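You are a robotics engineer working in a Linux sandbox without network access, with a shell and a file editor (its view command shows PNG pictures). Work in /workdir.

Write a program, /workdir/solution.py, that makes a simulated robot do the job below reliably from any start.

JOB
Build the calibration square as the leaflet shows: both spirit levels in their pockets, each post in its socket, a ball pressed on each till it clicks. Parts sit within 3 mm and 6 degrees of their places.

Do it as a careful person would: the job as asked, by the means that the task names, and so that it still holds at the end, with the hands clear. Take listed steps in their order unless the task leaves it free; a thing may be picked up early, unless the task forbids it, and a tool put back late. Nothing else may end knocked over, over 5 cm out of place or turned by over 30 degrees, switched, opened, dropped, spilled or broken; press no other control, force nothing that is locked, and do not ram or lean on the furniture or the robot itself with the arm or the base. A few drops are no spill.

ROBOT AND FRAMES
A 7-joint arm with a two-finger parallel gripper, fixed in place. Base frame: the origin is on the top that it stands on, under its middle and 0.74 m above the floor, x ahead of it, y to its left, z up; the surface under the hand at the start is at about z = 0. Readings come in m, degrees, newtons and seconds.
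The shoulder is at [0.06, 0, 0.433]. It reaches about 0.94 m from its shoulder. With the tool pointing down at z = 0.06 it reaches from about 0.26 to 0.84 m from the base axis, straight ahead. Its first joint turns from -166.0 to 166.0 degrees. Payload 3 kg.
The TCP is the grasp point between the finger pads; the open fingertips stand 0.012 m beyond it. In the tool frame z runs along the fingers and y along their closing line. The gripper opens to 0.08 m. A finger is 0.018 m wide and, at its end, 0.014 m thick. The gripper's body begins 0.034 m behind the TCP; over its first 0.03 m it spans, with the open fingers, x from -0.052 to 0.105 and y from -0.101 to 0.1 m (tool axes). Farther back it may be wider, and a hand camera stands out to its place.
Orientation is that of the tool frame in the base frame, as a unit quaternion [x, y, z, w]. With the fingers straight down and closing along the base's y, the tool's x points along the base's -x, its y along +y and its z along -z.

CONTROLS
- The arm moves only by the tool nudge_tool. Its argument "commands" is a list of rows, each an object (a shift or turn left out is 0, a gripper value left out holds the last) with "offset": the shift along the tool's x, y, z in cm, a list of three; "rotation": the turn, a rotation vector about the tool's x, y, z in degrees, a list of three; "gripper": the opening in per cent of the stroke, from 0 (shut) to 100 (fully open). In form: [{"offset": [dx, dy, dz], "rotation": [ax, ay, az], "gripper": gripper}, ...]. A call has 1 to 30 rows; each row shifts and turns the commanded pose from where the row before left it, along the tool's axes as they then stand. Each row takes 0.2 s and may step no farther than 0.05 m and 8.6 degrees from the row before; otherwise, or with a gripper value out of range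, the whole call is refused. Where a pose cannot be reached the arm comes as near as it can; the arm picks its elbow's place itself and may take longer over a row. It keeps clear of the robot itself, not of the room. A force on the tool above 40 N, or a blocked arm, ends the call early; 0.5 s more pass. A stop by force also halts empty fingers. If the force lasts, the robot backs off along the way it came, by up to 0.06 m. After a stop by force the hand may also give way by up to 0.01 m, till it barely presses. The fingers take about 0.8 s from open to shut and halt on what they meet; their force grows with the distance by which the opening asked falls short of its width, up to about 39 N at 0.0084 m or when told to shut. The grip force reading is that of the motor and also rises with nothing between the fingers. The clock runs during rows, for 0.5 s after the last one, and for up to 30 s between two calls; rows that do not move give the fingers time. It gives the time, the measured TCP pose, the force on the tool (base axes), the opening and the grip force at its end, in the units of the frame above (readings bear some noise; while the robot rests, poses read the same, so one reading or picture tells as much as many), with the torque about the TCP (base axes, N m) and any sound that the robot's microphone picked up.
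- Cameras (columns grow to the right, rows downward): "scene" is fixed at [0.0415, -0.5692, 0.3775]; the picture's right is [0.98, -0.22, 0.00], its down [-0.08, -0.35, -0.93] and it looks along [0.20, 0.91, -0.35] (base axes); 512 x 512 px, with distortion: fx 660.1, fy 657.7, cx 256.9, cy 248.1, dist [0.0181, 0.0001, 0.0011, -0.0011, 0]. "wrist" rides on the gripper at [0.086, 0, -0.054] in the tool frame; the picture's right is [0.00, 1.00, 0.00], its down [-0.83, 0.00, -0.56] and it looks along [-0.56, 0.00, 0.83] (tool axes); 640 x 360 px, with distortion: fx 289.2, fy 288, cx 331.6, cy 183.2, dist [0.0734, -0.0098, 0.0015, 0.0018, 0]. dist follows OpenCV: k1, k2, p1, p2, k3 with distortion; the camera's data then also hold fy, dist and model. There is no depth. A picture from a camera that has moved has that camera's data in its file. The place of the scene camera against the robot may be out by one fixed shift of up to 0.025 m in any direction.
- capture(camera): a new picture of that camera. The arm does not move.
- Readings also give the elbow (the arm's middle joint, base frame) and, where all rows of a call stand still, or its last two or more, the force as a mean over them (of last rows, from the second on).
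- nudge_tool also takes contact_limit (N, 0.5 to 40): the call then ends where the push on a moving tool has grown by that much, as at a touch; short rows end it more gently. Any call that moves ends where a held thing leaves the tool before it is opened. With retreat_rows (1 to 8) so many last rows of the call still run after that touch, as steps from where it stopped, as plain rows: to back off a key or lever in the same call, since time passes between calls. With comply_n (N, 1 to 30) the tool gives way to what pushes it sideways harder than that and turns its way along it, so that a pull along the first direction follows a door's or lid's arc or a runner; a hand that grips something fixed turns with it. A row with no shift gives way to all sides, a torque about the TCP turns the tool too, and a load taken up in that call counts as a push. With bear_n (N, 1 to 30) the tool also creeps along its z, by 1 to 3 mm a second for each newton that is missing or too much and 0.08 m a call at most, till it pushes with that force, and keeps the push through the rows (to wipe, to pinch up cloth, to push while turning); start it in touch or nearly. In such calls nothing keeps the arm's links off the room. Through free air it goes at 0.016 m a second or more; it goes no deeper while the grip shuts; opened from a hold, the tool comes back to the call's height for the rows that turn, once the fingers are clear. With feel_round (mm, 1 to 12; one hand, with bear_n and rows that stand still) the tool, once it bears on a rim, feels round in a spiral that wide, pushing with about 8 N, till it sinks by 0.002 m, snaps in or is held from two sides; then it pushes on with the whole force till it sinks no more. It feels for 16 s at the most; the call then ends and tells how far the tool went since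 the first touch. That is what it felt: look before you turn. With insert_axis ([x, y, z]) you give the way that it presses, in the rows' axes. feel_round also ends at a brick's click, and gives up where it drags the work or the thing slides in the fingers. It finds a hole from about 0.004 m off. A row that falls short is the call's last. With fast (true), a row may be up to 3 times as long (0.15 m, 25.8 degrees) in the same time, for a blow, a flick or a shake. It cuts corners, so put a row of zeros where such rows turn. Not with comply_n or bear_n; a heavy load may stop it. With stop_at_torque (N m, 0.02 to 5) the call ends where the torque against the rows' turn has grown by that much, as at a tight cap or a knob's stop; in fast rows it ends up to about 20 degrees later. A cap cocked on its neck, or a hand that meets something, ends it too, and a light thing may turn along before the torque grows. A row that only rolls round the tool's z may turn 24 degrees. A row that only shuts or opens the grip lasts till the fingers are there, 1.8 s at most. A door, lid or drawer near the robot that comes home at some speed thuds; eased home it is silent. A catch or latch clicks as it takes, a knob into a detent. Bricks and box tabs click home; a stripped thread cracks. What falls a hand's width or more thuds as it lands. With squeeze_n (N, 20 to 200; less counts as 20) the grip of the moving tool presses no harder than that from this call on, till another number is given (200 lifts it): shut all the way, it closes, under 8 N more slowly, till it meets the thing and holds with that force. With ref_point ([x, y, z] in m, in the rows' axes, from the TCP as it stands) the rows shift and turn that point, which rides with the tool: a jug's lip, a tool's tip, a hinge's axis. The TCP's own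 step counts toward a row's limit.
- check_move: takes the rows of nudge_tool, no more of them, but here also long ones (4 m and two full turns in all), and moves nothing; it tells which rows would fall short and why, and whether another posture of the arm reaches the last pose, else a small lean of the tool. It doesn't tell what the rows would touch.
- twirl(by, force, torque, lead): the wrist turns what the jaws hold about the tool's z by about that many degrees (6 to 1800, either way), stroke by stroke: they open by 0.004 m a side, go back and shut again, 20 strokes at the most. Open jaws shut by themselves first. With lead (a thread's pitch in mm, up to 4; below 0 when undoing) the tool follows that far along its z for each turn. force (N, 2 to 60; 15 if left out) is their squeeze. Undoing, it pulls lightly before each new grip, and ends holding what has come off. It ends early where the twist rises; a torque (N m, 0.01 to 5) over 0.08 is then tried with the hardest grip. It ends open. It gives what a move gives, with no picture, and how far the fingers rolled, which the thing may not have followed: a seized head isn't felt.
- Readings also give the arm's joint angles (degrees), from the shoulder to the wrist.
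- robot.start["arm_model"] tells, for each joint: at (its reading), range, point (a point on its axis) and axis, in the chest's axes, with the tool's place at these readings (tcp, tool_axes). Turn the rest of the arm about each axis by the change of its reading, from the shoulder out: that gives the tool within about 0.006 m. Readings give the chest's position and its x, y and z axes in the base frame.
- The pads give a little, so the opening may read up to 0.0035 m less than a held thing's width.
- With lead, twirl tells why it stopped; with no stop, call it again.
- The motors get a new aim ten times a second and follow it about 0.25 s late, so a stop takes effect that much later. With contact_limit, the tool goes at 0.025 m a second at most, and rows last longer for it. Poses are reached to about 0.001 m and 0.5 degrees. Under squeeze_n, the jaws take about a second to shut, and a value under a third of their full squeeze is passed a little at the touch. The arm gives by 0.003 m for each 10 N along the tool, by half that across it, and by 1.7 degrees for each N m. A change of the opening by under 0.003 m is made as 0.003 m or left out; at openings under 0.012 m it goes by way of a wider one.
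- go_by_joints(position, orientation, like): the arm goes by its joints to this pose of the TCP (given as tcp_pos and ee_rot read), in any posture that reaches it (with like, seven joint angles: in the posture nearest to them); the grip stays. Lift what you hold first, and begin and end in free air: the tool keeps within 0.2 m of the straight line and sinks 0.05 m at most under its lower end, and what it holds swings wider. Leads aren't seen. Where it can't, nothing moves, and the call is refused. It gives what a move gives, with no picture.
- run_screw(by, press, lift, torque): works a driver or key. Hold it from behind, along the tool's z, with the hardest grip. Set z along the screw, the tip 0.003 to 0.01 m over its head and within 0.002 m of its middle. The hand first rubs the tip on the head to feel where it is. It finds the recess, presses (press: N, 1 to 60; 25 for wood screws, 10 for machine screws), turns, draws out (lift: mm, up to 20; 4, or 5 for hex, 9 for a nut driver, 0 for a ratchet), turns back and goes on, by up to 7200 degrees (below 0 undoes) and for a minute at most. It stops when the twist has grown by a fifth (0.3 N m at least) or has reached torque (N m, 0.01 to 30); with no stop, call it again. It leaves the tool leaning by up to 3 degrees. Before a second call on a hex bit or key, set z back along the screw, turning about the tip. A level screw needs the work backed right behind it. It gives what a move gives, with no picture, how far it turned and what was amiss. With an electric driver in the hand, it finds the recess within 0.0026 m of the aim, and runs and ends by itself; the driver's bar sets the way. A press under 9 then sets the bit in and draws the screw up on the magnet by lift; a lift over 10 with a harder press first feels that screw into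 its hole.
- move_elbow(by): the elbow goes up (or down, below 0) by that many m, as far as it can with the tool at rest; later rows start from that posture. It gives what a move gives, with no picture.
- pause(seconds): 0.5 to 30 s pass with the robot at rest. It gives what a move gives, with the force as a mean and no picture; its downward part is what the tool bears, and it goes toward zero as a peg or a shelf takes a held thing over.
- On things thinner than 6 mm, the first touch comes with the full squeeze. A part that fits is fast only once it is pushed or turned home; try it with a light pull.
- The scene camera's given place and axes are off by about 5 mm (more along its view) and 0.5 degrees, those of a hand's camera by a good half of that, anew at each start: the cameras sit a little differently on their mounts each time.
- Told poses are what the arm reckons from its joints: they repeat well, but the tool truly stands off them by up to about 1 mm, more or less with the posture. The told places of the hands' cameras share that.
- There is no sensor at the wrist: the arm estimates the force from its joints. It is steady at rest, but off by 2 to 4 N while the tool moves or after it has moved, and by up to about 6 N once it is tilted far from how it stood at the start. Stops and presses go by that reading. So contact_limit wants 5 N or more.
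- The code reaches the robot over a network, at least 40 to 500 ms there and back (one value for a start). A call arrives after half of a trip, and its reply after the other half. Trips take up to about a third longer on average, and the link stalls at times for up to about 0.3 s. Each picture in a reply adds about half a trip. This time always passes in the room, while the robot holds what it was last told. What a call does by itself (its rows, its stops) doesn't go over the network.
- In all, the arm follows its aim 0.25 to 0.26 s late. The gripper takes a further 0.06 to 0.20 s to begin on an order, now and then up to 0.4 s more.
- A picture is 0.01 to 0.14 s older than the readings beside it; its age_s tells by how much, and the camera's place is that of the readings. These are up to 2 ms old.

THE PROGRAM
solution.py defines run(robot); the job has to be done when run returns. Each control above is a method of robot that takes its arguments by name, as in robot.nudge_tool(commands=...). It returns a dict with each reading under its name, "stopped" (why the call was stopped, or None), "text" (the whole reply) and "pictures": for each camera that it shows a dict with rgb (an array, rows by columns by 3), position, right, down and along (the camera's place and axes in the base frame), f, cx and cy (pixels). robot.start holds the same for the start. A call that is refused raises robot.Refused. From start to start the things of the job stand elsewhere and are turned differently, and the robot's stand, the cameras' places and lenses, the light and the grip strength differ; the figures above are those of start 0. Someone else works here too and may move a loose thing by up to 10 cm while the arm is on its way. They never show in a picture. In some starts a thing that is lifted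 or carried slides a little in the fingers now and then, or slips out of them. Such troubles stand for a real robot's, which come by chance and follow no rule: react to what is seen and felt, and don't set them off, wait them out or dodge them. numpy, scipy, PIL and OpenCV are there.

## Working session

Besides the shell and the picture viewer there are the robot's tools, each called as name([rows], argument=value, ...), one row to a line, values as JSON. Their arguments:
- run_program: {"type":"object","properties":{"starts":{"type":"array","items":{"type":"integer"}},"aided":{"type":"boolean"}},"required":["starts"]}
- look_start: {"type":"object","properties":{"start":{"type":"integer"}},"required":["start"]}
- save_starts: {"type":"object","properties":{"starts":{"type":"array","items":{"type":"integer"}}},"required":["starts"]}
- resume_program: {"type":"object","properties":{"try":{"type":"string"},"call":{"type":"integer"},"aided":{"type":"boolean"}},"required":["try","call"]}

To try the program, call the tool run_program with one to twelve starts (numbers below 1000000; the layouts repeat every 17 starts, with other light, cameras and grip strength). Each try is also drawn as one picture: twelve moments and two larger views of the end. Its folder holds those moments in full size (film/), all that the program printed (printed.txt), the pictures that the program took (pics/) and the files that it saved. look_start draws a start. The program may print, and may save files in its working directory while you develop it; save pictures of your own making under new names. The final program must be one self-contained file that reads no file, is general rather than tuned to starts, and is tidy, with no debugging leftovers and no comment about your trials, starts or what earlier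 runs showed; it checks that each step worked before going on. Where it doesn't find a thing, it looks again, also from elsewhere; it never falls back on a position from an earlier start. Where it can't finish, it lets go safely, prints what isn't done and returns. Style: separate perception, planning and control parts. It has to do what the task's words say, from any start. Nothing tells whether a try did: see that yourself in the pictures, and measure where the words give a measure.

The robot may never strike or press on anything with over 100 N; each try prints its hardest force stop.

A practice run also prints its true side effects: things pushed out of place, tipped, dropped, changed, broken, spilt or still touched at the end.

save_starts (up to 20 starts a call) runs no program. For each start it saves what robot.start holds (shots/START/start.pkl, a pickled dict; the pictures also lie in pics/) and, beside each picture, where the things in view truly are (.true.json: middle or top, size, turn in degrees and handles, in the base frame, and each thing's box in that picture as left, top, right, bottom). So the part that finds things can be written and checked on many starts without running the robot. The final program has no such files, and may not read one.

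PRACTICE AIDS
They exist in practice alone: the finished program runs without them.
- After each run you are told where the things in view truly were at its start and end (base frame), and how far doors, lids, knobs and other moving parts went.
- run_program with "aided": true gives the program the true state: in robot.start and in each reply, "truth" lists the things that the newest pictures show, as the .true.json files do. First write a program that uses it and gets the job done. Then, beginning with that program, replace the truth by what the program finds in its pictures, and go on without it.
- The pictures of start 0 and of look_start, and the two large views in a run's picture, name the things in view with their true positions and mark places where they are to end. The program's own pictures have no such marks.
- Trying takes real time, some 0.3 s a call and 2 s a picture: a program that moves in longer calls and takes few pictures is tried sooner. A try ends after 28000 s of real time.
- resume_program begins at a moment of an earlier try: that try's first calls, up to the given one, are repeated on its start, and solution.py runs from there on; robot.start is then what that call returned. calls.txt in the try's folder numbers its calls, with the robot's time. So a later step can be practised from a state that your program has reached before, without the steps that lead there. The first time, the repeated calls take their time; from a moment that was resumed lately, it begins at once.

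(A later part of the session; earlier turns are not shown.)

```bash
cd /workdir/dev; cat src/00* src/10_geometry.py src/20_views.py
```

```text
"""Builds the calibration square: two spirit levels, four posts, four marker balls.

The file has five parts: geometry (the robot and the parts as they are made), perception,
planning, control, and the job that ties them together. Lengths are in metres, poses are
4 x 4 matrices in the base frame, and angles are in radians unless a name says otherwise.
"""
from collections import namedtuple
from copy import copy
from dataclasses import dataclass, replace
from itertools import combinations, product, zip_longest

import cv2
import numpy as np
from scipy.spatial.transform import Rotation

# =============================================================================================
# Geometry
# =============================================================================================

EX, EY, UP = np.eye(3)


def unit(v):
    return v / np.maximum(np.linalg.norm(v, axis=-1, keepdims=True), 1e-12)


def pose(position=(0, 0, 0), turn=(0, 0, 0)):
    """The pose with this origin and rotation vector."""
    T = np.eye(4)
    T[:3, :3] = Rotation.from_rotvec(np.asarray(turn, float)).as_matrix()
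    T[:3, 3] = position
    return T


def flat_pose(x, y, z, yaw):
    return pose((x, y, z), yaw * UP)


def shifted(T, shift):
    """The pose(s) T moved along the base's axes."""
    T = T.copy()
    T[..., :3, 3] += shift
    return T


def displaced(T, change):
    """T shifted by change[:3] and turned about its own origin by change[3:], in outer axes."""
    moved = pose(T[:3, 3] + change[:3], change[3:6])
    moved[:3, :3] = moved[:3, :3] @ T[:3, :3]
    return moved


def apply(T, points):
    return np.asarray(points) @ T[:3, :3].T + T[:3, 3]


def inverse(T):
    return np.linalg.inv(T)


def yaw_of(T):
    return np.arctan2(T[1, 0], T[0, 0])


def lean_of(T):
    """The angle between the z axis of T and the vertical."""
    return np.arccos(np.clip(T[..., 2, 2], -1, 1))


def turn_between(A, B):
    """The rotation vector from pose A to pose B, in the axes of A."""
    return Rotation.from_matrix(A[:3, :3].T @ B[:3, :3]).as_rotvec()


def gap_between(A, B):
    return float(np.linalg.norm(A[:3, 3] - B[:3, 3]))


def pose_along(position, axis):
    """A pose whose z axis is `axis` and whose y axis is level."""
    axis = unit(np.asarray(axis, float))
    return pose(position, np.arctan2(axis[1], axis[0]) * UP) @ pose(turn=np.arccos(np.clip(axis[2], -1, 1)) * EY)


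def tool_pose(position, yaw, tilt=0.0):
    """Fingers down, the camera on the side `yaw`; a positive tilt raises the camera over the TCP."""
    return pose(position, yaw * UP) @ pose(turn=np.pi * EX) @ pose(turn=tilt * EY)


class Boxes:
    """A set of oriented boxes: poses (..., n, 4, 4) and half sizes (n, 3)."""

    def __init__(self, poses=(), halves=()):
        self.poses = np.asarray(poses, float) if len(poses) else np.zeros((0, 4, 4))
        self.halves = np.asarray(halves, float).reshape(-1, 3)

    @classmethod
    def spanning(cls, *spans):
        """Boxes from their ((x0, x1), (y0, y1), (z0, z1)) extents."""
        spans = np.sort(np.asarray(spans, float), axis=2)
        return cls([pose(span.mean(1)) for span in spans], np.diff(spans, axis=2) / 2)

    def __add__(self, other):
        return Boxes(np.concatenate([self.poses, other.poses], axis=-3), np.vstack([self.halves, other.halves]))

    def at(self, T):
        """These boxes, carried by the pose or the stack of poses T."""
        return Boxes(T[..., None, :, :] @ self.poses, self.halves)

    def grown(self, margin):
        return Boxes(self.poses, self.halves + margin)

    def corners(self):
        signs = np.array(list(product((-1, 1), repeat=3)))
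        return np.array([apply(T, signs * half) for T, half in zip(self.poses, self.halves)])

    def distance(self, points):
        """From each point to the nearest box."""
        nearest = np.full(len(points), np.inf)
        for T, half in zip(self.poses, self.halves):
            outside = np.abs((points - T[:3, 3]) @ T[:3, :3]) - half
            nearest = np.minimum(nearest, np.linalg.norm(np.maximum(outside, 0), axis=1))
        return nearest

    def hide(self, eye, points):
        """Whether a box stands between the eye and each point."""
        hidden = np.zeros(len(points), bool)
        for T, half in zip(self.poses, self.halves):
            start = (eye - T[:3, 3]) @ T[:3, :3]
            way = (points - eye) @ T[:3, :3] + 1e-12
            low, high = (-half - start) / way, (half - start) / way
            enter, leave = np.minimum(low, high).max(1), np.maximum(low, high).min(1)
            hidden |= (enter < leave) & (enter < 1) & (leave > 0)
        return hidden


# ----- The robot -----

SHOULDER = np.array([0.06, 0.0, 0.433])
JOINT_RANGE = np.radians([[-164, 164], [-99, 99], [-164, 164], [6, 174], [-164, 164], [-33, 179], [-209, 119]])
JOINT_SIGN = np.array([1, 1, 1, -1, 1, -1, 1])
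JOINT_ZERO = np.radians([0, 0, 0, 0, 0, 180, 45])
LINKS = [(0, 0, 0), (0, 0, -90), (0, 0.316, 90), (0.0825, 0, 90), (-0.0825, 0.384, -90), (0, 0, 90), (0.088, 0, 90)]
WRIST_TO_TCP = 0.207
STROKE = 0.08
FINGERTIP = 0.012
CAMERA_IN_TOOL = pose((0.086, 0, -0.054), np.radians(-34.2) * EY) @ pose(turn=np.pi / 2 * UP)

STAND = Boxes.spanning(((-0.2, 0.151), (-0.122, 0.217), (0.068, 0.101)),
                       ((-0.1, 0.1), (-0.1, 0.1), (0, 0.07)),
                       ((-0.1, 0.08), (-0.097, 0.097), (0.1, 0.22)),
                       ((-0.2, -0.11), (0.12, 0.21), (0.1, 1.2))) \
    + Boxes([flat_pose(SHOULDER[0], 0, 0.3, yaw) for yaw in np.radians([0, 45, 90, 135])], 4 * [(0.073, 0.031, 0.2)])
FOREARM = {3: Boxes.spanning(((-0.138, 0.055), (-0.055, 0.124), (-0.055, 0.111))),
           4: Boxes.spanning(((-0.055, 0.055), (-0.055, 0.13), (-0.265, 0.052))),
           5: Boxes.spanning(((-0.048, 0.132), (-0.051, 0.082), (-0.044, 0.056)))}
PALM = Boxes.spanning(((-0.0205, 0.0205), (-0.102, 0.102), (-0.046, -0.034)),
                      ((-0.025, 0.025), (-0.103, 0.103), (-0.066, -0.046)),
                      ((-0.031, 0.031), (-0.103, 0.103), (-0.11, -0.066)),
                      ((-0.052, -0.02), (-0.016, 0.016), (-0.082, -0.038)),
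                      ((-0.044, 0.044), (-0.095, 0.095), (-0.15, -0.1)),
                      ((-0.046, 0.046), (-0.046, 0.046), (-0.26, -0.15))) \
    + Boxes([pose((0.088, 0, -0.064), np.radians(-34.2) * EY), pose((0.055, 0, -0.08), np.radians(-22) * EY)],
            [(0.015, 0.016, 0.012), (0.028, 0.006, 0.005)])


def finger_boxes(opening):
    spans = []
    for side in (-1, 1):
        pad = side * opening / 2
        spans += [((-0.009, 0.009), (pad, pad + side * 0.0145), (-0.011, FINGERTIP)),
                  ((-0.01, 0.01), (pad + side * 0.005, pad + side * 0.02), (-0.021, -0.011)),
                  ((-0.0105, 0.0105), (pad + side * 0.01, pad + side * 0.0265), (-0.036, -0.021))]
    return Boxes.spanning(*spans)


def link_frames(joints):
    """The poses of the seven links and of the tool, (..., 8, 4, 4), at these joint readings."""
    theta = np.asarray(joints) * JOINT_SIGN + JOINT_ZERO
    T, frames = pose(SHOULDER), []
    for k, (a, d, alpha) in enumerate(LINKS):
        spin = np.tile(np.eye(4), theta.shape[:-1] + (1, 1))
        spin[..., 0, 0] = spin[..., 1, 1] = np.cos(theta[..., k])
        spin[..., 1, 0] = np.sin(theta[..., k])
        spin[..., 0, 1] = -spin[..., 1, 0]
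        spin[..., 2, 3] = d
        T = T @ (pose((a, 0, 0), np.radians(alpha) * EX) @ spin)
        frames.append(T)
    return np.stack(frames + [T @ pose((0, 0, WRIST_TO_TCP), np.radians(135) * UP)], axis=-3)


# ----- The things on the table -----

def circle(radius, z, centre=(0, 0), count=32):
    angles = np.arange(count) * 2 * np.pi / count
    return np.column_stack([centre[0] + radius * np.cos(angles), centre[1] + radius * np.sin(angles), np.full(count, z)])


def rod(radius, low, high):
    return np.vstack([circle(radius, low), circle(radius, high)])


def directions(count):
    """Unit vectors spread evenly over all directions."""
    k = np.arange(count) + 0.5
    z, angle = 1 - 2 * k / count, k * np.pi * (3 - 5 ** 0.5)
    return np.column_stack([np.sqrt(1 - z * z) * np.cos(angle), np.sqrt(1 - z * z) * np.sin(angle), z])


def rounded_box(half, radius):
    return (np.array(list(product((-1, 1), repeat=3)))[:, None] * (np.array(half) - radius) + radius * directions(60)).reshape(-1, 3)


def cylinder_boxes(radius, low, high):
    return Boxes.spanning(((-radius, radius), (-radius, radius), (low, high)))


Outline = namedtuple("Outline", "points shade")


@dataclass(eq=False)
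class Thing:
    """Something on the table: convex outlines, front ones first, to find it by, and boxes to keep clear of."""
    name: str
    kind: str
    colour: str
    outlines: list
    body: Boxes
    pose: np.ndarray = None
    place: object = None
    last_seen: np.ndarray = None

    @property
    def middle(self):
        return apply(self.pose, self.body.poses[0, :3, 3])

    def bottom_at(self, T):
        return min(apply(T, outline.points)[:, 2].min() for outline in self.outlines)

    def forget(self):
        self.last_seen, self.pose, self.place = self.middle, None, None


# The frame's origin is on the table under the corner socket; x runs along the long arm.
BAR_TOP, RIM_TOP, SOCKET_TOP = 0.018, 0.025, 0.032
SOCKETS = {"red": (0, 0), "yellow": (0.095, 0), "blue": (0, 0.135), "green": (0.22, 0)}
POCKETS = (flat_pose(0.1577, 0, BAR_TOP, 0), flat_pose(0, 0.0677, BAR_TOP, np.pi / 2))
FRAME_BARS = Boxes.spanning(((-0.018, 0.238), (-0.018, 0.018), (0, BAR_TOP)), ((-0.018, 0.018), (-0.018, 0.153), (0, BAR_TOP)))
POCKET_RIM = Boxes.spanning(((-0.0235, 0.0235), (-0.011, 0.011), (0, RIM_TOP - BAR_TOP)))


def make_frame():
    outlines = [Outline(circle(radius, SOCKET_TOP, centre), shade)
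                for centre in SOCKETS.values() for radius, shade in ((0.0042, "dark"), (0.011, "light"))]
    outlines += [Outline(POCKET_RIM.at(pocket).corners()[0, 1::2], "light") for pocket in POCKETS]
    sockets = [cylinder_boxes(0.011, BAR_TOP, SOCKET_TOP).at(pose((x, y, 0))) for x, y in SOCKETS.values()]
    return Thing("frame", "frame", "dark", outlines, sum(sockets + [POCKET_RIM.at(pocket) for pocket in POCKETS], FRAME_BARS))


# A board's origin is on the table under its middle; it has four holes or pins in a row.
POST_BOARD_TOP, BALL_BOARD_TOP = 0.02, 0.012
BOARD_STATIONS = (-0.075, -0.025, 0.025, 0.075)


def make_board(name, half_width, top, pin_height):
    plank = Boxes.spanning(((-0.105, 0.105), (-half_width, half_width), (0, top)))
    pins = [cylinder_boxes(0.0022, top, top + pin_height).at(pose((x, 0, 0))) for x in BOARD_STATIONS if pin_height]
    return Thing(name, "board", "wood", [Outline(plank.corners()[0], "wood")], sum(pins, plank))


# The leaflet's origin is where the middle of its page would meet the table; it leans back toward y and the wall.
LEAFLET_SLOPE, LEAFLET_WIDTH, LEAFLET_START, LEAFLET_END = np.radians(60), 0.42, 0.0075, 0.3045


def make_leaflet():
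    slope, half = pose(turn=LEAFLET_SLOPE * EX), LEAFLET_WIDTH / 2
    page = apply(slope, [(x, y, 0) for x in (-half, half) for y in (LEAFLET_START, LEAFLET_END)])
    panel = Boxes.spanning(((-half, half), (0.004, LEAFLET_END), (-0.006, 0))).at(slope)
    prop_and_wall = Boxes.spanning(((-half, half), (0.11, 0.2), (0, 0.18)), ((-0.8, 0.8), (0.27, 0.9), (-0.1, 1.2)))
    return Thing("leaflet", "leaflet", "light", [Outline(page, "any")], panel + prop_and_wall)


# A post's origin is on its lower shoulder, a level's and a ball's in the middle; z is up when they are seated.
POST_LENGTH = {"red": 0.03, "yellow": 0.07, "blue": 0.09, "green": 0.05}
POST_RADIUS, SPIGOT, PIN = 0.006, 0.013, 0.007
LEVEL_HALF = np.array([0.02, 0.0075, 0.0075])
BALL_RADIUS, BALL_HEIGHT, COLLAR_RADIUS = 0.0095, 0.0105, 0.0055


def make_post(colour):
    rods = ((POST_RADIUS, 0, POST_LENGTH[colour]), (0.0038, -SPIGOT, 0), (0.0022, POST_LENGTH[colour], POST_LENGTH[colour] + PIN))
    outlines = [Outline(rod(*size), shade) for size, shade in zip(rods, (colour, "any", "any"))]
    return Thing(f"{colour} post", "post", colour, outlines, sum((cylinder_boxes(*size) for size in rods), Boxes()))


def make_level():
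    return Thing("spirit level", "level", "lime", [Outline(rounded_box(LEVEL_HALF, 0.001), "lime")], Boxes([pose()], [LEVEL_HALF]))


def make_ball():
    outlines = [Outline(BALL_RADIUS * directions(900), "any"), Outline(rod(COLLAR_RADIUS, -BALL_HEIGHT, -0.0077), "dark")]
    return Thing("ball", "ball", "grey", outlines, cylinder_boxes(0.009, -0.0095, 0.0095))


@dataclass
class Hold:
    """A part between the fingers, and its pose in the tool's frame."""
    part: Thing
    offset: np.ndarray

    @property
    def width(self):
        if self.part.kind == "level":
            return 2 * LEVEL_HALF[np.abs(self.offset[1, :3]).argmax()]
        return 2 * (POST_RADIUS if self.part.kind == "post" else BALL_RADIUS)

    @property
    def body(self):
        return self.part.body.at(self.offset)


@dataclass(eq=False)
class Place:
    """Where one of some parts is to sit: at `offset` on its holder, or on the table if it has none, and how deep it goes in."""
    name: str
    parts: list
    holder: Thing
    offset: np.ndarray
    depth: float

    @property
    def pose(self):
        if self.holder is None:
            return self.offset
        seat = self.holder.pose @ self.offset
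        return flat_pose(*seat[:3, 3], yaw_of(seat))

    @property
    def filled(self):
        return any(part.place is self for part in self.parts)


class World:
    """What is known of the things on the table. A thing's pose is None while its place is not known."""

    def __init__(self):
        self.frame, self.leaflet = make_frame(), make_leaflet()
        self.post_board = make_board("post board", 0.025, POST_BOARD_TOP, 0)
        self.ball_board = make_board("ball board", 0.02, BALL_BOARD_TOP, 0.006)
        self.levels = [make_level() for _ in POCKETS]
        self.posts = {colour: make_post(colour) for colour in SOCKETS}
        self.balls = [make_ball() for _ in SOCKETS]
        self.parts = self.levels + list(self.posts.values()) + self.balls
        self.things = [self.frame, self.leaflet, self.post_board, self.ball_board] + self.parts
        self.places = self._leaflet_steps()
        self.hold = None

    def _leaflet_steps(self):
        """The places to fill, in the leaflet's order. The balls go on the short posts first, for room."""
        places = [Place(f"the level in the {arm} arm", self.levels, self.frame, pocket @ pose((LEVEL_HALF[2] + 0.0005) * UP), 0.004)
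                  for arm, pocket in zip(("long", "short"), POCKETS)]
        places += [Place(f"the {colour} post", [self.posts[colour]], self.frame, pose((*socket, SOCKET_TOP)), SPIGOT)
                   for colour, socket in SOCKETS.items()]
        return places + [Place(f"the ball on the {colour} post", self.balls, self.posts[colour], pose((length + BALL_HEIGHT) * UP), PIN)
                         for colour, length in sorted(POST_LENGTH.items(), key=lambda item: item[1])]

    @property
    def missing(self):
        return [thing for thing in self.things if thing.pose is None and not (self.hold and self.hold.part is thing)]

    def solids(self, *left_out):
        """The boxes of all things whose places are known."""
        return sum((thing.body.at(thing.pose) for thing in self.things if thing.pose is not None and thing not in left_out), Boxes())

    def tall_solids(self):
        return STAND + self.solids(self.frame, self.post_board, self.ball_board, *self.parts)

    def floor_under(self, points):
        """The height of the table, the board or the frame's bar under each point."""
        floor, ground = np.zeros(len(points)), points * (1, 1, 0)
        for thing, top in ((self.ball_board, BALL_BOARD_TOP), (self.post_board, POST_BOARD_TOP), (self.frame, BAR_TOP)):
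            if thing.pose is not None:
                floor[thing.body.at(thing.pose).distance(ground + 0.005 * UP) == 0] = top
        return floor
# =============================================================================================
# Perception
# =============================================================================================

WHITE = 160.0
HUES = {"red": (4, 16), "yellow": (46, 10), "lime": (72, 14), "green": (132, 28), "blue": (219, 16), "wood": (32, 12)}
SHADES = {
    "light": lambda r, g, b: (r + g + b) / 3,
    "dark": lambda r, g, b: -(r + g + b) / 3,
    "red": lambda r, g, b: r - 1.3 * g + 0.3 * b,
    "green": lambda r, g, b: g - (r + b) / 2,
    "blue": lambda r, g, b: b - (r + g) / 2,
    "yellow": lambda r, g, b: np.maximum((r + g) / 2 - 1.5 * b, 0),
    "lime": lambda r, g, b: g - b,
    "wood": lambda r, g, b: r - b,
}
MOUNT_SPREAD = np.array([0.004] * 3 + [0.007] * 3)
EDGE_CONTRAST = 3.5

Fit = namedtuple("Fit", "pose support seen")


class Camera:
    """What the pictures tell of the wrist camera: its error on its mount, and the colour it gives to the table."""

    def __init__(self):
        self.mount = np.zeros(6)
        self.whites = []

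    def view(self, picture, opening):
        rgb = picture["rgb"].astype(np.float32)
        brightness = rgb.sum(2)
        self.whites.append(np.median(rgb[brightness >= np.percentile(brightness, 70)], axis=0))
        tint = np.median(self.whites / np.mean(self.whites, axis=1, keepdims=True), axis=0)
        return View(picture, rgb * (WHITE / tint / np.median(np.mean(self.whites, axis=1))), self.mount, opening)


class View:
    """One picture of the wrist camera, in colours that make the table a neutral grey."""

    def __init__(self, picture, rgb, mount, opening):
        self.rgb = rgb.astype(np.float32)
        self.told = np.eye(4)
        self.told[:3, :3] = np.column_stack([picture[axis] for axis in ("right", "down", "along")])
        self.told[:3, 3] = picture["position"]
        self.focal = np.array([picture["f"], picture.get("fy", picture["f"])])
        self.centre = np.array([picture["cx"], picture["cy"]])
        self.dist = np.asarray(picture.get("dist", np.zeros(5)), float)
        self.size = np.array(self.rgb.shape[1::-1])
        self.mount = mount
        self.tool = self.told @ inverse(CAMERA_IN_TOOL)
        self.fingers = finger_boxes(opening).at(self.tool)
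        self.shades = {}

    @property
    def camera(self):
        return self.told @ pose(self.mount[:3], self.mount[3:])

    @property
    def eye(self):
        return self.camera[:3, 3]

    def from_tool(self, tool):
        """What the camera would take in with the tool at another pose; it has no picture of its own."""
        view = copy(self)
        view.tool, view.told, view.fingers = tool, tool @ CAMERA_IN_TOOL, self.fingers.at(tool @ inverse(self.tool))
        return view

    def past(self, hold):
        """This view, with a held part counted among what hides the table."""
        view = copy(self)
        view.fingers = self.fingers + (hold.body.at(self.tool) if hold else Boxes())
        return view

    def project(self, points, camera=None):
        """The pixels of points; far outside the picture for those that the lens does not take in."""
        camera = self.camera if camera is None else camera
        local = (points - camera[:3, 3]) @ camera[:3, :3]
        depth = np.maximum(local[..., 2], 1e-3)
        x, y = np.clip(local[..., 0] / depth, -1.6, 1.6), np.clip(local[..., 1] / depth, -1.6, 1.6)
        k1, k2, p1, p2, k3 = self.dist
        r2 = x * x + y * y
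        radial = 1 + r2 * (k1 + r2 * (k2 + r2 * k3))
        bent = np.stack([x * radial + 2 * p1 * x * y + p2 * (r2 + 2 * x * x),
                         y * radial + p1 * (r2 + 2 * y * y) + 2 * p2 * x * y], axis=-1)
        return np.where(local[..., 2:] > 1e-3, bent * self.focal + self.centre, -1e3)

    def rays(self, pixels):
        matrix = np.array([[self.focal[0], 0, self.centre[0]], [0, self.focal[1], self.centre[1]], [0, 0, 1]])
        flat = cv2.undistortPoints(np.asarray(pixels, float).reshape(-1, 1, 2), matrix, self.dist).reshape(-1, 2)
        return unit(np.column_stack([flat, np.ones(len(flat))]) @ self.camera[:3, :3].T)

    def on_plane(self, pixels, z):
        rays, eye = self.rays(pixels), self.eye
        return eye + rays * ((z - eye[2]) / np.minimum(rays[:, 2], -1e-3))[:, None]

    def in_picture(self, pixels, border=3):
        return ((pixels > border) & (pixels < self.size - 1 - border)).all(-1)

    def sees(self, points, blockers=Boxes(), border=3):
        seen = self.in_picture(self.project(points), border)
        seen[seen] = ~(blockers + self.fingers.grown(0.0008)).hide(self.eye, points[seen])
        return seen

    def shade(self, name):
        """A grey picture in which things of the named kind are brighter than what surrounds them."""
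        if name not in self.shades:
            self.shades[name] = SHADES[name](*np.moveaxis(self.rgb, 2, 0)).astype(np.float32)
        return self.shades[name]

    def mask(self, colour):
        """1 where the picture has the named colour, else 0."""
        if ("mask", colour) not in self.shades:
            hue, saturation, value = cv2.split(cv2.cvtColor(cv2.GaussianBlur(self.rgb, (0, 0), 0.7), cv2.COLOR_RGB2HSV))
            middle, width = HUES[colour]
            low, high = (0.2, 0.58) if colour == "wood" else (0.56 if colour == "yellow" else 0.43, 1)
            match = (np.abs((hue - middle + 180) % 360 - 180) < width) & (saturation > low) & (saturation <= high)
            self.shades["mask", colour] = (match & (value > 0.13 * WHITE)).astype(np.float32)
        return self.shades["mask", colour]


def sample(image, pixels):
    """The image's values at these pixels, of any shape (..., 2)."""
    flat = pixels.reshape(-1, 2).astype(np.float32)
    padded = np.vstack([flat, np.zeros((-len(flat) % 1024 or 1024 * (not len(flat)), 2), np.float32)])
    values = cv2.remap(image, padded.reshape(-1, 1024, 2), None, cv2.INTER_LINEAR, borderMode=cv2.BORDER_REPLICATE)
    return values.reshape((-1,) + image.shape[2:])[:len(flat)].reshape(pixels.shape[:-1] + image.shape[2:])


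def contour(view, points, T, spacing=2.0):
    """Points on the silhouette of a convex body at T, in the body's axes, and their outward normals in the picture."""
    local = apply(inverse(view.camera) @ T, points)
    if local[:, 2].min() < 0.01:
        return np.zeros((0, 3)), np.zeros((0, 2))
    flat = local[:, :2] / local[:, 2:] * view.focal
    ring = cv2.convexHull(flat.astype(np.float32), returnPoints=False)[:, 0]
    ring = np.append(ring, ring[0])
    run = np.append(0, np.cumsum(np.linalg.norm(np.diff(flat[ring], axis=0), axis=1)))
    count = int(np.clip(run[-1] / spacing, 12, 160))
    stops = (np.arange(count) + 0.5) * run[-1] / count
    here, before, after = (np.column_stack([np.interp(stops + step, run, points[ring, k], period=run[-1]) for k in range(3)])
                           for step in (0, -0.7, 0.7))
    along = unit(view.project(apply(T, after)) - view.project(apply(T, before)))
    return here, np.column_stack([along[:, 1], -along[:, 0]])


def edge_offsets(view, shade, pixels, normals, reach):
    """How far along its normal each pixel lies from the best edge within `reach`, and that edge's contrast."""
    steps = np.arange(-reach - 1, reach + 1.01, 0.5)
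    across = pixels[:, None] + steps[:, None] * normals[:, None]
    aside = normals[:, None, ::-1] * (0.7, -0.7)
    image = view.rgb if shade == "any" else view.shade(shade)
    profile = (sample(image, across - aside) + sample(image, across) + sample(image, across + aside)) / 3
    fall = profile[:, :-3] - profile[:, 3:]
    fall = np.sqrt((fall ** 2).mean(2)) if shade == "any" else fall
    middles = steps[:-3] + 0.75
    peaks = (fall[:, 1:-1] >= fall[:, :-2]) & (fall[:, 1:-1] > fall[:, 2:])
    merit = np.where(peaks, fall[:, 1:-1], 0) / (1 + (middles[1:-1] / reach) ** 2)
    rows, best = np.arange(len(pixels)), merit.argmax(1) + 1
    left, top, right = fall[rows, best - 1], fall[rows, best], fall[rows, best + 1]
    fraction = np.clip(0.5 * (left - right) / np.minimum(left - 2 * top + right, -1e-6), -0.5, 0.5)
    return middles[best] + 0.5 * fraction, np.where(peaks[rows, best - 1], top, 0)


def visible_contours(view, outlines, T, blockers):
    """For each outline of a body at T: its shade, how many contour points it has, and those that show, with normals."""
    covered = []
    for outline in outlines:
        points, normals = contour(view, outline.points, T)
        pixels = view.project(apply(T, points))
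        own = np.ones(len(points), bool)
        for corners, outward in covered:
            own &= ((pixels[:, None] - corners) * outward).sum(2).max(1) > 1.0
        if len(points):
            covered.append((pixels, normals))
        shown = own & view.sees(apply(T, points), blockers)
        yield outline.shade, own.sum(), points[shown], normals[shown]


def fit_outlines(views, outlines, start, spread, blockers=Boxes(), reaches=(6, 4, 2.5, 2, 2), calibrate=False, axes=np.eye(3)):
    """Moves a body from the pose `start` till its outlines lie on the edges in the views.

    `spread` tells how far it may well be from there: shifts along and turns about `axes`. With
    `calibrate` the camera's mount is fitted too. The support is the share of the visible outline
    that has an edge under it; `seen` is the share of the outline that is visible.
    """
    mount = views[0].mount
    scale = np.concatenate([spread, MOUNT_SPREAD if calibrate else np.zeros(6), [0.4]])
    state = np.concatenate([np.zeros(6), mount, [0.0]])
    free = np.flatnonzero(scale)

    def body(s):
        return displaced(start, np.concatenate([axes @ s[:3], axes @ s[3:6]]))

    def misses(s):
        T, error = body(s), pose(s[6:9], s[9:12])
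        return np.concatenate([((view.project(apply(T, points), view.told @ error) - found) * normals).sum(1) + s[12]
                               for view, points, found, normals in edges])

    support = seen = 0.0
    for reach in reaches:
        T, edges, contrasts, total = body(state), [], [], 0
        for view in views:
            rows = []
            for shade, count, points, normals in visible_contours(view, outlines, T, blockers):
                total += count
                if len(points):
                    pixels = view.project(apply(T, points))
                    offsets, contrast = edge_offsets(view, shade, pixels, normals, reach)
                    rows.append((points, pixels + offsets[:, None] * normals, normals))
                    contrasts.append(contrast)
            if rows:
                edges.append((view, *map(np.vstack, zip(*rows))))
        if sum(map(len, contrasts)) < 10:
            return Fit(start, 0.0, 0.0)
        contrast = np.concatenate(contrasts)
        trust = np.clip((contrast - EDGE_CONTRAST / 2) / (2 * EDGE_CONTRAST), 0, 1)
        for _ in range(3):
            miss = misses(state)
            slopes = np.column_stack([(misses(state + 1e-3 * scale[k] * np.eye(13)[k]) - miss) / 1e-3 for k in free])
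            weight = trust / (1 + (miss / (reach / 4)) ** 2)
            normal = slopes.T @ (slopes * weight[:, None]) + np.eye(len(free))
            state[free] -= scale[free] * np.linalg.solve(normal, slopes.T @ (weight * miss) + state[free] / scale[free])
            mount[:] = state[6:12]
        support = float(np.mean((np.abs(misses(state)) < 1.0) & (contrast > EDGE_CONTRAST)))
        seen = len(contrast) / total
    return Fit(body(state), support, seen)

cat: 'src/00*': No such file or directory
```

```bash
cd /workdir/dev; cat src/30_finding.py src/32_parts.py
```

```text
# ----- Finding the large things -----

def ground_grid(centre, reach, cell, z):
    steps = np.arange(-round(reach / cell), round(reach / cell) + 1) * cell
    return np.stack(np.broadcast_arrays(centre[0] + steps[:, None], centre[1] + steps, z), axis=-1)


def sharpness(eye, points):
    """How finely a camera at `eye` sees the table at these points: 1 from 0.3 m straight above."""
    way = eye - points
    return 0.09 * way[..., 2] / np.linalg.norm(way, axis=-1) ** 3


def mosaic(views, picture_of, grid, blockers, treat=lambda flat: flat):
    """The views' pictures laid out on a level grid and averaged, and how well each cell was seen."""
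    total, weights = 0.0, 1e-6
    for view in views:
        coarse = grid[::4, ::4]
        seen = view.sees(coarse.reshape(-1, 3), blockers).reshape(coarse.shape[:2])
        weight = (cv2.erode(seen.astype(np.uint8), np.ones((2, 2))) * sharpness(view.eye, coarse)).astype(np.float32)
        weight = np.kron(weight, np.ones((4, 4), np.float32))[:len(grid), :len(grid)]
        total = total + weight * treat(sample(picture_of(view), view.project(grid)))
        weights = weights + weight
    return total / weights, weights


def best_placement(evidence, weights, grid, footprint):
    """The flat pose at which a footprint holds the most evidence and the band round it the least, and that lead."""
    evidence = np.where(weights > 0.02, evidence, 0.3).astype(np.float32)
    cell = grid[1, 0, 0] - grid[0, 0, 0]
    patch = ground_grid((0, 0), np.linalg.norm(footprint.corners(), axis=2).max() + 0.02, cell, 0.005)
    best = (None, 0.0)
    for yaw in np.radians(np.arange(0, 360, 4)):
        gap = footprint.at(flat_pose(0, 0, 0, yaw)).distance(patch.reshape(-1, 3)).reshape(patch.shape[:2])
        inside, band = gap == 0, (gap > 0.005) & (gap < 0.018)
        lead = cv2.filter2D(evidence, -1, (inside / inside.sum() - band / band.sum()).astype(np.float32))
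        if lead.max() > best[1]:
            best = (flat_pose(*grid.reshape(-1, 3)[lead.argmax(), :2], 0, yaw), lead.max())
    return best


def find_frame(world, views):
    """Finds the dark L, and with its sockets the camera's true place on its mount."""
    grid, blockers = ground_grid((0.3, 0), 0.8, 0.004, BAR_TOP), world.tall_solids()
    darkness, weights = mosaic(views, lambda view: np.clip(np.log(0.9 * WHITE / (view.shade("light") + 1)), 0, 1), grid, blockers)
    guess, lead = best_placement(darkness, weights, grid, FRAME_BARS)
    if lead < 0.3:
        return
    mount = views[0].mount.copy()
    bars = [Outline(corners, "dark") for corners in FRAME_BARS.corners()]
    rough = fit_outlines(views, bars, guess, [0.01, 0.01, 0, 0, 0, 0.05], blockers, (8, 6, 4), calibrate=True)
    fit = fit_outlines(views, world.frame.outlines, rough.pose, [0.005, 0.005, 0.0005, 0, 0, 0.03], blockers, (4, 3, 2, 2), calibrate=True)
    if fit.support > 0.55:
        world.frame.pose = fit.pose
    else:
        views[0].mount[:] = mount


def find_boards(world, views):
    """Finds the two wooden boards and tells them apart by their sizes."""
    grid, blockers = ground_grid(world.frame.pose[:3, 3], 0.8, 0.004, 0.014), STAND + world.solids(world.post_board, world.ball_board)
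    wood, weights = mosaic(views, lambda view: view.mask("wood"), grid, world.tall_solids())
    boards, footprint = (world.post_board, world.ball_board), Boxes([pose()], [(0.105, 0.023, 0.01)])
    for board in boards:
        board.pose = None
    for _ in boards:
        guess, lead = best_placement(wood, weights, grid, footprint)
        if lead < 0.45:
            return
        wood[footprint.at(guess).distance(grid.reshape(-1, 3)).reshape(wood.shape) < 0.015] = 0
        fits = {board: fit_outlines(views, board.outlines, guess, [0.01, 0.01, 0, 0, 0, 0.05], blockers, (8, 6, 4, 3, 2))
                for board in boards if board.pose is None}
        board = max(fits, key=lambda option: fits[option].support)
        if fits[board].support > 0.4:
            board.pose = fits[board].pose


def meeting_points(eye_a, rays_a, eye_b, rays_b):
    """Where pairs of rays come nearest to each other, and by how much they miss; without end if nearly parallel."""
    cosine, apart = (rays_a * rays_b).sum(-1), eye_b - eye_a
    along_a, along_b, sine2 = rays_a @ apart, rays_b @ apart, np.maximum(1 - cosine ** 2, 1e-9)
    near_a = eye_a + rays_a * ((along_a - cosine * along_b) / sine2)[..., None]
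    near_b = eye_b + rays_b * ((cosine * along_a - along_b) / sine2)[..., None]
    return (near_a + near_b) / 2, np.where(sine2 > 0.12 ** 2, np.linalg.norm(near_a - near_b, axis=-1), np.inf)


def raised_features(views):
    """The places of features that two views share and that stand well above the table: mostly the leaflet's print."""
    sift, features, found = cv2.SIFT_create(1200), [], [np.zeros((0, 3))]
    for view in views:
        keys, descriptors = sift.detectAndCompute(np.clip(view.shade("light"), 0, 255).astype(np.uint8), None)
        if len(keys) > 2:
            features.append((view.eye, view.rays([key.pt for key in keys]), descriptors))
    for (eye_a, rays_a, marks_a), (eye_b, rays_b, marks_b) in combinations(features, 2):
        pairs = np.array([(best.queryIdx, best.trainIdx) for best, second in cv2.BFMatcher().knnMatch(marks_a, marks_b, 2)
                          if best.distance < 0.8 * second.distance], int).reshape(-1, 2)
        points, miss = meeting_points(eye_a, rays_a[pairs[:, 0]], eye_b, rays_b[pairs[:, 1]])
        found.append(points[(miss < 0.002) & (points[:, 2] > 0.04) & (points[:, 2] < 0.27)])
    return np.vstack(found)


def find_leaflet(world, views):
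    """Finds the sloping plane of the print, then slides the page along it till its edges fit."""
    points, frame = raised_features(views), world.frame.pose[:3, 3]
    points = points[(STAND.distance(points) > 0.02) & (np.linalg.norm(points - frame, axis=1) < 0.8)]
    best = (np.zeros(len(points), bool), 0.0, 0.0)
    for yaw in np.radians(np.arange(0, 360, 1.0)):
        foot = points @ flat_pose(0, 0, 0, yaw)[:3, 1] - points[:, 2] / np.tan(LEAFLET_SLOPE)
        together = np.abs(foot - foot[::max(1, len(foot) // 80), None]) < 0.005
        if together.size and together.sum(1).max() > best[0].sum():
            on_page = together[together.sum(1).argmax()]
            best = (on_page, yaw, foot[on_page].mean())
    on_page, yaw, foot = best
    if on_page.sum() < 25:
        return
    plane = flat_pose(0, 0, 0, yaw) @ pose((0, foot, 0))
    low, high = np.percentile(points[on_page] @ plane[:3, 0], (3, 97))
    room = max(0.0, (LEAFLET_WIDTH - (high - low)) / 2)
    fits = [fit_outlines(views, world.leaflet.outlines, plane @ pose(((low + high) / 2 + along, 0, 0)),
                         [0.008, 0.004, 0, 0, 0, 0.03], STAND, (7, 4, 2), axes=plane[:3, :3])
            for along in np.arange(-room, room + 0.006, 0.012)]
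    fit = max(fits, key=lambda option: option.support)
    if fit.support > 0.5:
        world.leaflet.pose = fit.pose


# ----- Finding the parts -----

WELL_SEEN = 0.55
BALL_LIKE = 0.4


def occluders(world, part=None):
    """What may hide a part: all other solids, shrunk so that they do not hide what merely touches them."""
    return STAND + world.solids(part).grown(-0.001)


def best_views(views, point, blockers, count=6):
    """The views that show a point from nearest by."""
    showing = [view for view in views if view.sees(point[None], blockers, border=8)[0]]
    return sorted(showing, key=lambda view: np.linalg.norm(view.eye - point))[:count]


def resting_pose(world, part, T):
    """The nearest pose in which a post or a level can rest, and how far it may be from that; T if there is none."""
    x, y, z = T[:3, 3]
    floor, lean = world.floor_under(T[None, :3, 3])[0], lean_of(T)
    if part.kind == "post" and lean < np.radians(8):
        heights = np.array([SPIGOT, POST_BOARD_TOP, SOCKET_TOP])
        return pose((x, y, heights[np.abs(heights - z).argmin()])), [0.004, 0.004, 0.001, 0.012, 0.012, 0]
    if part.kind == "post" and abs(lean - np.pi / 2) < np.radians(5) and abs(z - floor - POST_RADIUS) < 0.004:
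        return pose_along((x, y, floor + POST_RADIUS), T[:3, 2] * (1, 1, 0)), [0.004, 0.004, 0.001, 0.01, 0.01, 0.1]
    if part.kind == "level" and abs(T[2, 0]) < 0.1 and abs(z - floor - LEVEL_HALF[2]) < 0.004:
        roll = np.round(np.arctan2(T[2, 1], T[2, 2]) / (np.pi / 2)) * np.pi / 2
        return flat_pose(x, y, floor + LEVEL_HALF[2], yaw_of(T)) @ pose(turn=roll * EX), [0.004, 0.004, 0.001, 0, 0, 0.1]
    return T, [0.003, 0.003, 0.003, 0.1, 0.1, 0.1]


def blob_rays(view, colour):
    """The rays through the middles of the patches of one colour."""
    _, _, stats, middles = cv2.connectedComponentsWithStats(view.mask(colour).astype(np.uint8))
    middles = middles[1:][stats[1:, cv2.CC_STAT_AREA] >= 8]
    return view.rays(middles) if len(middles) else np.zeros((0, 3))


def coloured_spots(views, colour, blockers):
    """Places near the table that show a colour in two views or more, those seen most often first."""
    rays, points = [(view.eye, blob_rays(view, colour)) for view in views], [np.zeros((0, 3))]
    for (eye_a, rays_a), (eye_b, rays_b) in combinations(rays, 2):
        meeting, miss = meeting_points(eye_a, rays_a[:, None], eye_b, rays_b[None])
        points.append(meeting[(miss < 0.008) & (meeting[..., 2] > -0.008) & (meeting[..., 2] < 0.15)])
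    points, spots = np.vstack(points), []
    points = points[blockers.distance(points) > 0.008]
    while len(points) and len(spots) < 5:
        close = np.linalg.norm(points[:, None] - points, axis=2) < 0.014
        group = close[close.sum(1).argmax()]
        spots.append(np.median(points[group], axis=0))
        points = points[~group]
    return spots


def colour_fill(views, part, poses, blockers):
    """For each pose, the share of the part's core that shows its colour."""
    ends = (-0.018 * EX, 0.018 * EX) if part.kind == "level" else (0.002 * UP, (POST_LENGTH[part.colour] - 0.002) * UP)
    core = np.array([apply(T, np.linspace(*ends, 12)) for T in poses])
    hits = seen = 0.0
    for view in views:
        shown = view.sees(core.reshape(-1, 3), blockers).reshape(core.shape[:2])
        hits = hits + (shown * sample(view.mask(part.colour), view.project(core))).sum(1)
        seen = seen + shown.sum(1)
    return hits / (seen + 1)


def fit_coloured(world, part, views, guess, reaches=(6, 4, 2.5, 2)):
    """The pose of a level or a post near `guess`; no support unless the outline is filled with its colour."""
    start, spread = resting_pose(world, part, guess)
    fit = fit_outlines(views, part.outlines[:1], start, spread, occluders(world, part), reaches)
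    return fit if colour_fill(views, part, [fit.pose], occluders(world, part))[0] > 0.55 else Fit(guess, 0.0, 0.0)


def likely_poses(world, part, spot):
    """Sets of poses that a level or a post with its middle near `spot` may have, the likeliest set first."""
    level_axes = circle(1.0, 0, count=72)[:36]
    floor = world.floor_under(spot[None])[0]
    if part.kind == "level":
        along = pose(turn=-np.pi / 2 * EY)
        yield [pose_along((*spot[:2], floor + LEVEL_HALF[2]), axis) @ along for axis in level_axes]
    else:
        along = pose(-POST_LENGTH[part.colour] / 2 * UP)
        holes = [apply(world.frame.pose, (*socket, SOCKET_TOP)) for socket in SOCKETS.values()]
        if world.post_board.pose is not None:
            holes += [apply(world.post_board.pose, (x, 0, POST_BOARD_TOP)) for x in BOARD_STATIONS]
        yield [pose(min(holes, key=lambda hole: np.linalg.norm(hole - spot)))]
        yield [pose_along((*spot[:2], floor + POST_RADIUS), axis) @ along for axis in level_axes]
    yield [pose_along(spot, axis) @ along for axis in directions(1200)[:600]]


def fit_at_spot(world, part, views, spot):
    """The best fit of a level or a post whose middle is near `spot`."""
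    blockers, best = occluders(world, part), Fit(None, 0.0, 0.0)
    for handicap, poses in zip((0, 0.08, 0.16), likely_poses(world, part, spot)):
        fill = colour_fill(views, part, poses, blockers)
        if fill.max() > 0.4 and best.support < 0.75:
            fit = fit_coloured(world, part, views, poses[fill.argmax()], (8, 6, 4, 2.5, 2))
            best = fit if fit.support - handicap > best.support else best
    if part.kind == "post" and best.support and lean_of(best.pose) > np.radians(45):
        ends = (best.pose, best.pose @ pose(POST_LENGTH[part.colour] * UP, np.pi * EY))
        best = best._replace(pose=max(ends, key=lambda T: steel_contrast(views, part, T, blockers)))
    return best


def steel_contrast(views, post, T, blockers):
    """The mean contrast along the outlines of a post's spigot and pin, which tells its two ends apart."""
    contrasts = [edge_offsets(view, shade, view.project(apply(T, points)), normals, 1.0)[1] for view in views
                 for shade, _, points, normals in list(visible_contours(view, post.outlines, T, blockers))[1:] if len(points)]
    return np.minimum(np.concatenate(contrasts), 4 * EDGE_CONTRAST).mean() if contrasts else 0.0


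def edge_directions(flat):
    """The edges of a laid-out picture as complex numbers whose angle is twice their direction."""
    flat = cv2.GaussianBlur(np.log(flat + 8), (0, 0), 0.6)
    slope = cv2.Sobel(flat, -1, 1, 0, scale=1 / 8) + 1j * cv2.Sobel(flat, -1, 0, 1, scale=1 / 8)
    return (slope ** 2 / (np.abs(slope) + 1e-6) / (np.abs(slope) + 0.025)).mean(2)


def round_spots(world, views):
    """Places on the table and on the boards that are ringed by edges as a ball is, the roundest first."""
    cell, spots = 0.002, []
    patch = ground_grid((0, 0), 0.02, cell, 0)
    offset = patch[..., 1] + 1j * patch[..., 0]
    ring = np.exp(-((np.abs(offset) - BALL_RADIUS - 0.0005) / 0.002) ** 2)
    kernel = ring * np.exp(2j * np.angle(offset)) / ring.sum()
    for place, reach, floor in ((world.frame, 0.8, 0.0), (world.ball_board, 0.12, BALL_BOARD_TOP), (world.post_board, 0.12, POST_BOARD_TOP)):
        if place.pose is not None:
            grid = ground_grid(place.pose[:3, 3], reach, cell, floor + BALL_HEIGHT)
            edges, weights = mosaic(views, lambda view: view.rgb, grid, world.tall_solids(), edge_directions)
            roundness = sum(cv2.filter2D(take(edges).astype(np.float32), -1, take(kernel).astype(np.float32)) for take in (np.real, np.imag))
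            peaks = (roundness == cv2.dilate(roundness, np.ones((7, 7)))) & (roundness > 0.1) & (weights > 0.1)
            points = grid[peaks]
            free = (world.floor_under(points) == floor) & (world.solids(world.ball_board, world.post_board).distance(points) > 0.004)
            spots += zip(roundness[peaks][free], points[free])
    return [spot for _, spot in sorted(spots, key=lambda item: -item[0])[:40]]


def ball_likeness(view, centres, blockers):
    """How well the picture round each centre matches a grey ball lit from above, over its own soft shadow."""
    u, v = ground_grid((0, 0), 1.8, 0.2, 0).reshape(-1, 3).T[:2]
    u, v = u[np.hypot(u, v) < 1.85], v[np.hypot(u, v) < 1.85]
    ray = unit(centres - view.eye)[:, None]
    right = unit(np.cross(ray, UP + 1e-6 * EX))
    across = u[:, None] * right + v[:, None] * np.cross(right, ray)
    height = across[..., 2] - ray[..., 2] * np.sqrt(np.maximum(1 - u * u - v * v, 0))
    to_floor = across - ray * (across[..., 2:] + BALL_HEIGHT / BALL_RADIUS) / np.minimum(ray[..., 2:], -0.1)
    inside = np.clip((1.08 - np.hypot(u, v)) / 0.16, 0, 1)
    expected = inside * (0.71 + 0.36 * height) + (1 - inside) * (1 - 1.1 / (to_floor ** 2).sum(2) ** 2)
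    points = centres[:, None] + BALL_RADIUS * across
    rgb = sample(view.rgb, view.project(points))
    light = rgb.mean(2)
    usual = np.percentile(light[:, inside == 1], 70, axis=1, keepdims=True)
    black, grey = light < 0.4 * usual, (np.ptp(rgb, axis=2) < 0.17 * light + 4) & (rgb[..., 1] < 1.05 * light + 2)
    middle = len(centres) // 2
    behind = centres[middle] + 0.9 * BALL_RADIUS * to_floor[middle]
    shown = view.sees(points[middle], blockers) & ((inside == 1) | ~blockers.hide(view.eye, behind))
    weight = shown * (grey | (inside == 1)) * ~black + 1e-9
    a, b = (values - np.average(values, 1, weight, keepdims=True) for values in (light, expected))
    match = (weight * a * b).sum(1) / np.sqrt((weight * (a * a + (0.025 * usual) ** 2)).sum(1) * (weight * b * b).sum(1) + 1e-9)
    plain = (grey | black)[:, inside == 1].mean(1) - np.maximum(black[:, inside == 1].mean(1) - 0.35, 0)
    return match * plain ** 2 * (usual[:, 0] > 0.25 * WHITE)


def fit_ball(world, ball, views, guess):
    """Where a ball rests near `guess`, by its shading. The support is how much more it is like a ball there than beside."""
    blockers, centre = occluders(world, ball), guess[:3, 3]

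    def likeness(centres):
        return np.average([ball_likeness(view, centres, blockers) for view in views], 0, [sharpness(view.eye, centre) for view in views])

    for span in (0.008, 0.002):
        centres = ground_grid(centre, span, span / 4, centre[2]).reshape(-1, 3)
        centre = centres[likeness(centres).argmax()]
    around = likeness(np.insert(circle(0.011, centre[2], centre[:2], 16), 8, centre, axis=0))
    return Fit(shifted(guess, centre - guess[:3, 3]), around[8] - max(0.0, np.delete(around, 8).max()) / 2, 1.0)


def collar_pose(world, ball, views, T):
    """T turned so that the ball's collar lies where the views show black. A ball that shows none stands on it."""
    centre, blockers = T[:3, 3], occluders(world, ball)
    axes = [UP] + [axis for axis in directions(900) if axis[2] < 0.45]
    collar = np.vstack([circle(0.0025, -BALL_HEIGHT, count=6), circle(0.0048, -BALL_HEIGHT, count=12), circle(0.005, -0.009, count=12)])
    points = np.array([apply(pose_along(centre, axis), collar) for axis in axes])
    score = np.zeros(len(axes))
    for view in views:
        ray = unit(centre - view.eye)
        depth = (points - centre) @ ray
        off_ball = np.linalg.norm(points - centre - depth[..., None] * ray, axis=2) > BALL_RADIUS + 0.0004
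        shown = view.sees(points.reshape(-1, 3), blockers).reshape(depth.shape) & ((depth < 0) | off_ball)
        usual = np.percentile(sample(view.shade("light"), view.project(centre + 0.008 * directions(40))), 70)
        blackness = np.clip((0.5 - sample(view.shade("light"), view.project(points)) / usual) / 0.15, -1, 1)
        score += (shown * blackness).mean(1) * sharpness(view.eye, centre)
    score[0] = max(score[0], 0) + 0.12 * sum(sharpness(view.eye, centre) for view in views)
    return pose_along(centre, axes[score.argmax()])


def bubble_pose(world, level, views, T):
    """T rolled about the level's length so that z leaves the face with the bubble, or else the face seen least."""
    blockers, options = occluders(world, level), [T @ pose(turn=k * np.pi / 2 * EX) for k in (0, 1, -1, 2)]
    marks = np.array([(x, y, LEVEL_HALF[2]) for x in (0, -0.013, 0.013) for y in (-0.0012, 0.0012)])
    scores = []
    for option in options:
        points, score = apply(option, marks), 0.0
        for view in views:
            facing = unit(view.eye - points[0]) @ option[:3, 2]
            if facing > 0.3 and view.sees(points, blockers).all():
                rgb = sample(view.rgb, view.project(points))
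                paleness = rgb[:, 2] / (rgb[:, 1] + 1)
                score += (paleness[:2].mean() - paleness[2:].mean() - 0.08) * facing * sharpness(view.eye, points[0])
        scores.append(score)
    return options[int(np.argmax(scores))]


def fit_part(world, part, views, guess):
    """The pose of a part near `guess`, with the side that it turns up."""
    if part.kind != "ball":
        fit = fit_coloured(world, part, views, guess)
        return fit._replace(pose=bubble_pose(world, part, views, fit.pose)) if part.kind == "level" else fit
    if part.place is not None:
        return fit_outlines(views, part.outlines[:1], guess, [0.002] * 3 + [0] * 3, occluders(world, part), (4, 2.5, 2))
    fit = fit_ball(world, part, views, guess)
    return fit._replace(pose=collar_pose(world, part, views, fit.pose))


def find_coloured(world, part, views):
    blockers, fits = occluders(world, part), []
    for spot in coloured_spots(views, part.colour, blockers.grown(-0.008) + world.tall_solids()):
        showing = best_views(views, spot, blockers)
        if len(showing) >= 2 and not any(fit.support > 0.75 for fit in fits):
            fits.append(fit_at_spot(world, part, showing, spot))
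    fits = [fit for fit in fits if fit.support > WELL_SEEN]
    if fits:
        T = max(fits, key=lambda fit: fit.support).pose
        part.pose = bubble_pose(world, part, best_views(views, T[:3, 3], blockers), T) if part.kind == "level" else T


def find_balls(world, wanted, views):
    found = []
    for spot in round_spots(world, views):
        showing = best_views(views, spot, occluders(world), 4)
        if len(showing) >= 2 and within_reach(spot[None])[0]:
            found.append((fit_ball(world, wanted[0], showing, pose(spot)), showing))
    for fit, showing in sorted(found, key=lambda item: -item[0].support):
        vacant = world.solids(world.ball_board, world.post_board).distance(fit.pose[None, :3, 3])[0] > 0.005
        if wanted and vacant and fit.support > BALL_LIKE:
            ball = wanted.pop(0)
            ball.pose = collar_pose(world, ball, showing, fit.pose)


def within_reach(points):
    """Whether these places on the table are neither too far for the arm nor well under its stand."""
    covered = Boxes(STAND.poses[:1], STAND.halves[:1] + (-0.03, -0.03, 1)).distance(points) == 0
    return (np.linalg.norm(points - SHOULDER, axis=1) < 1.02) & ~covered
```

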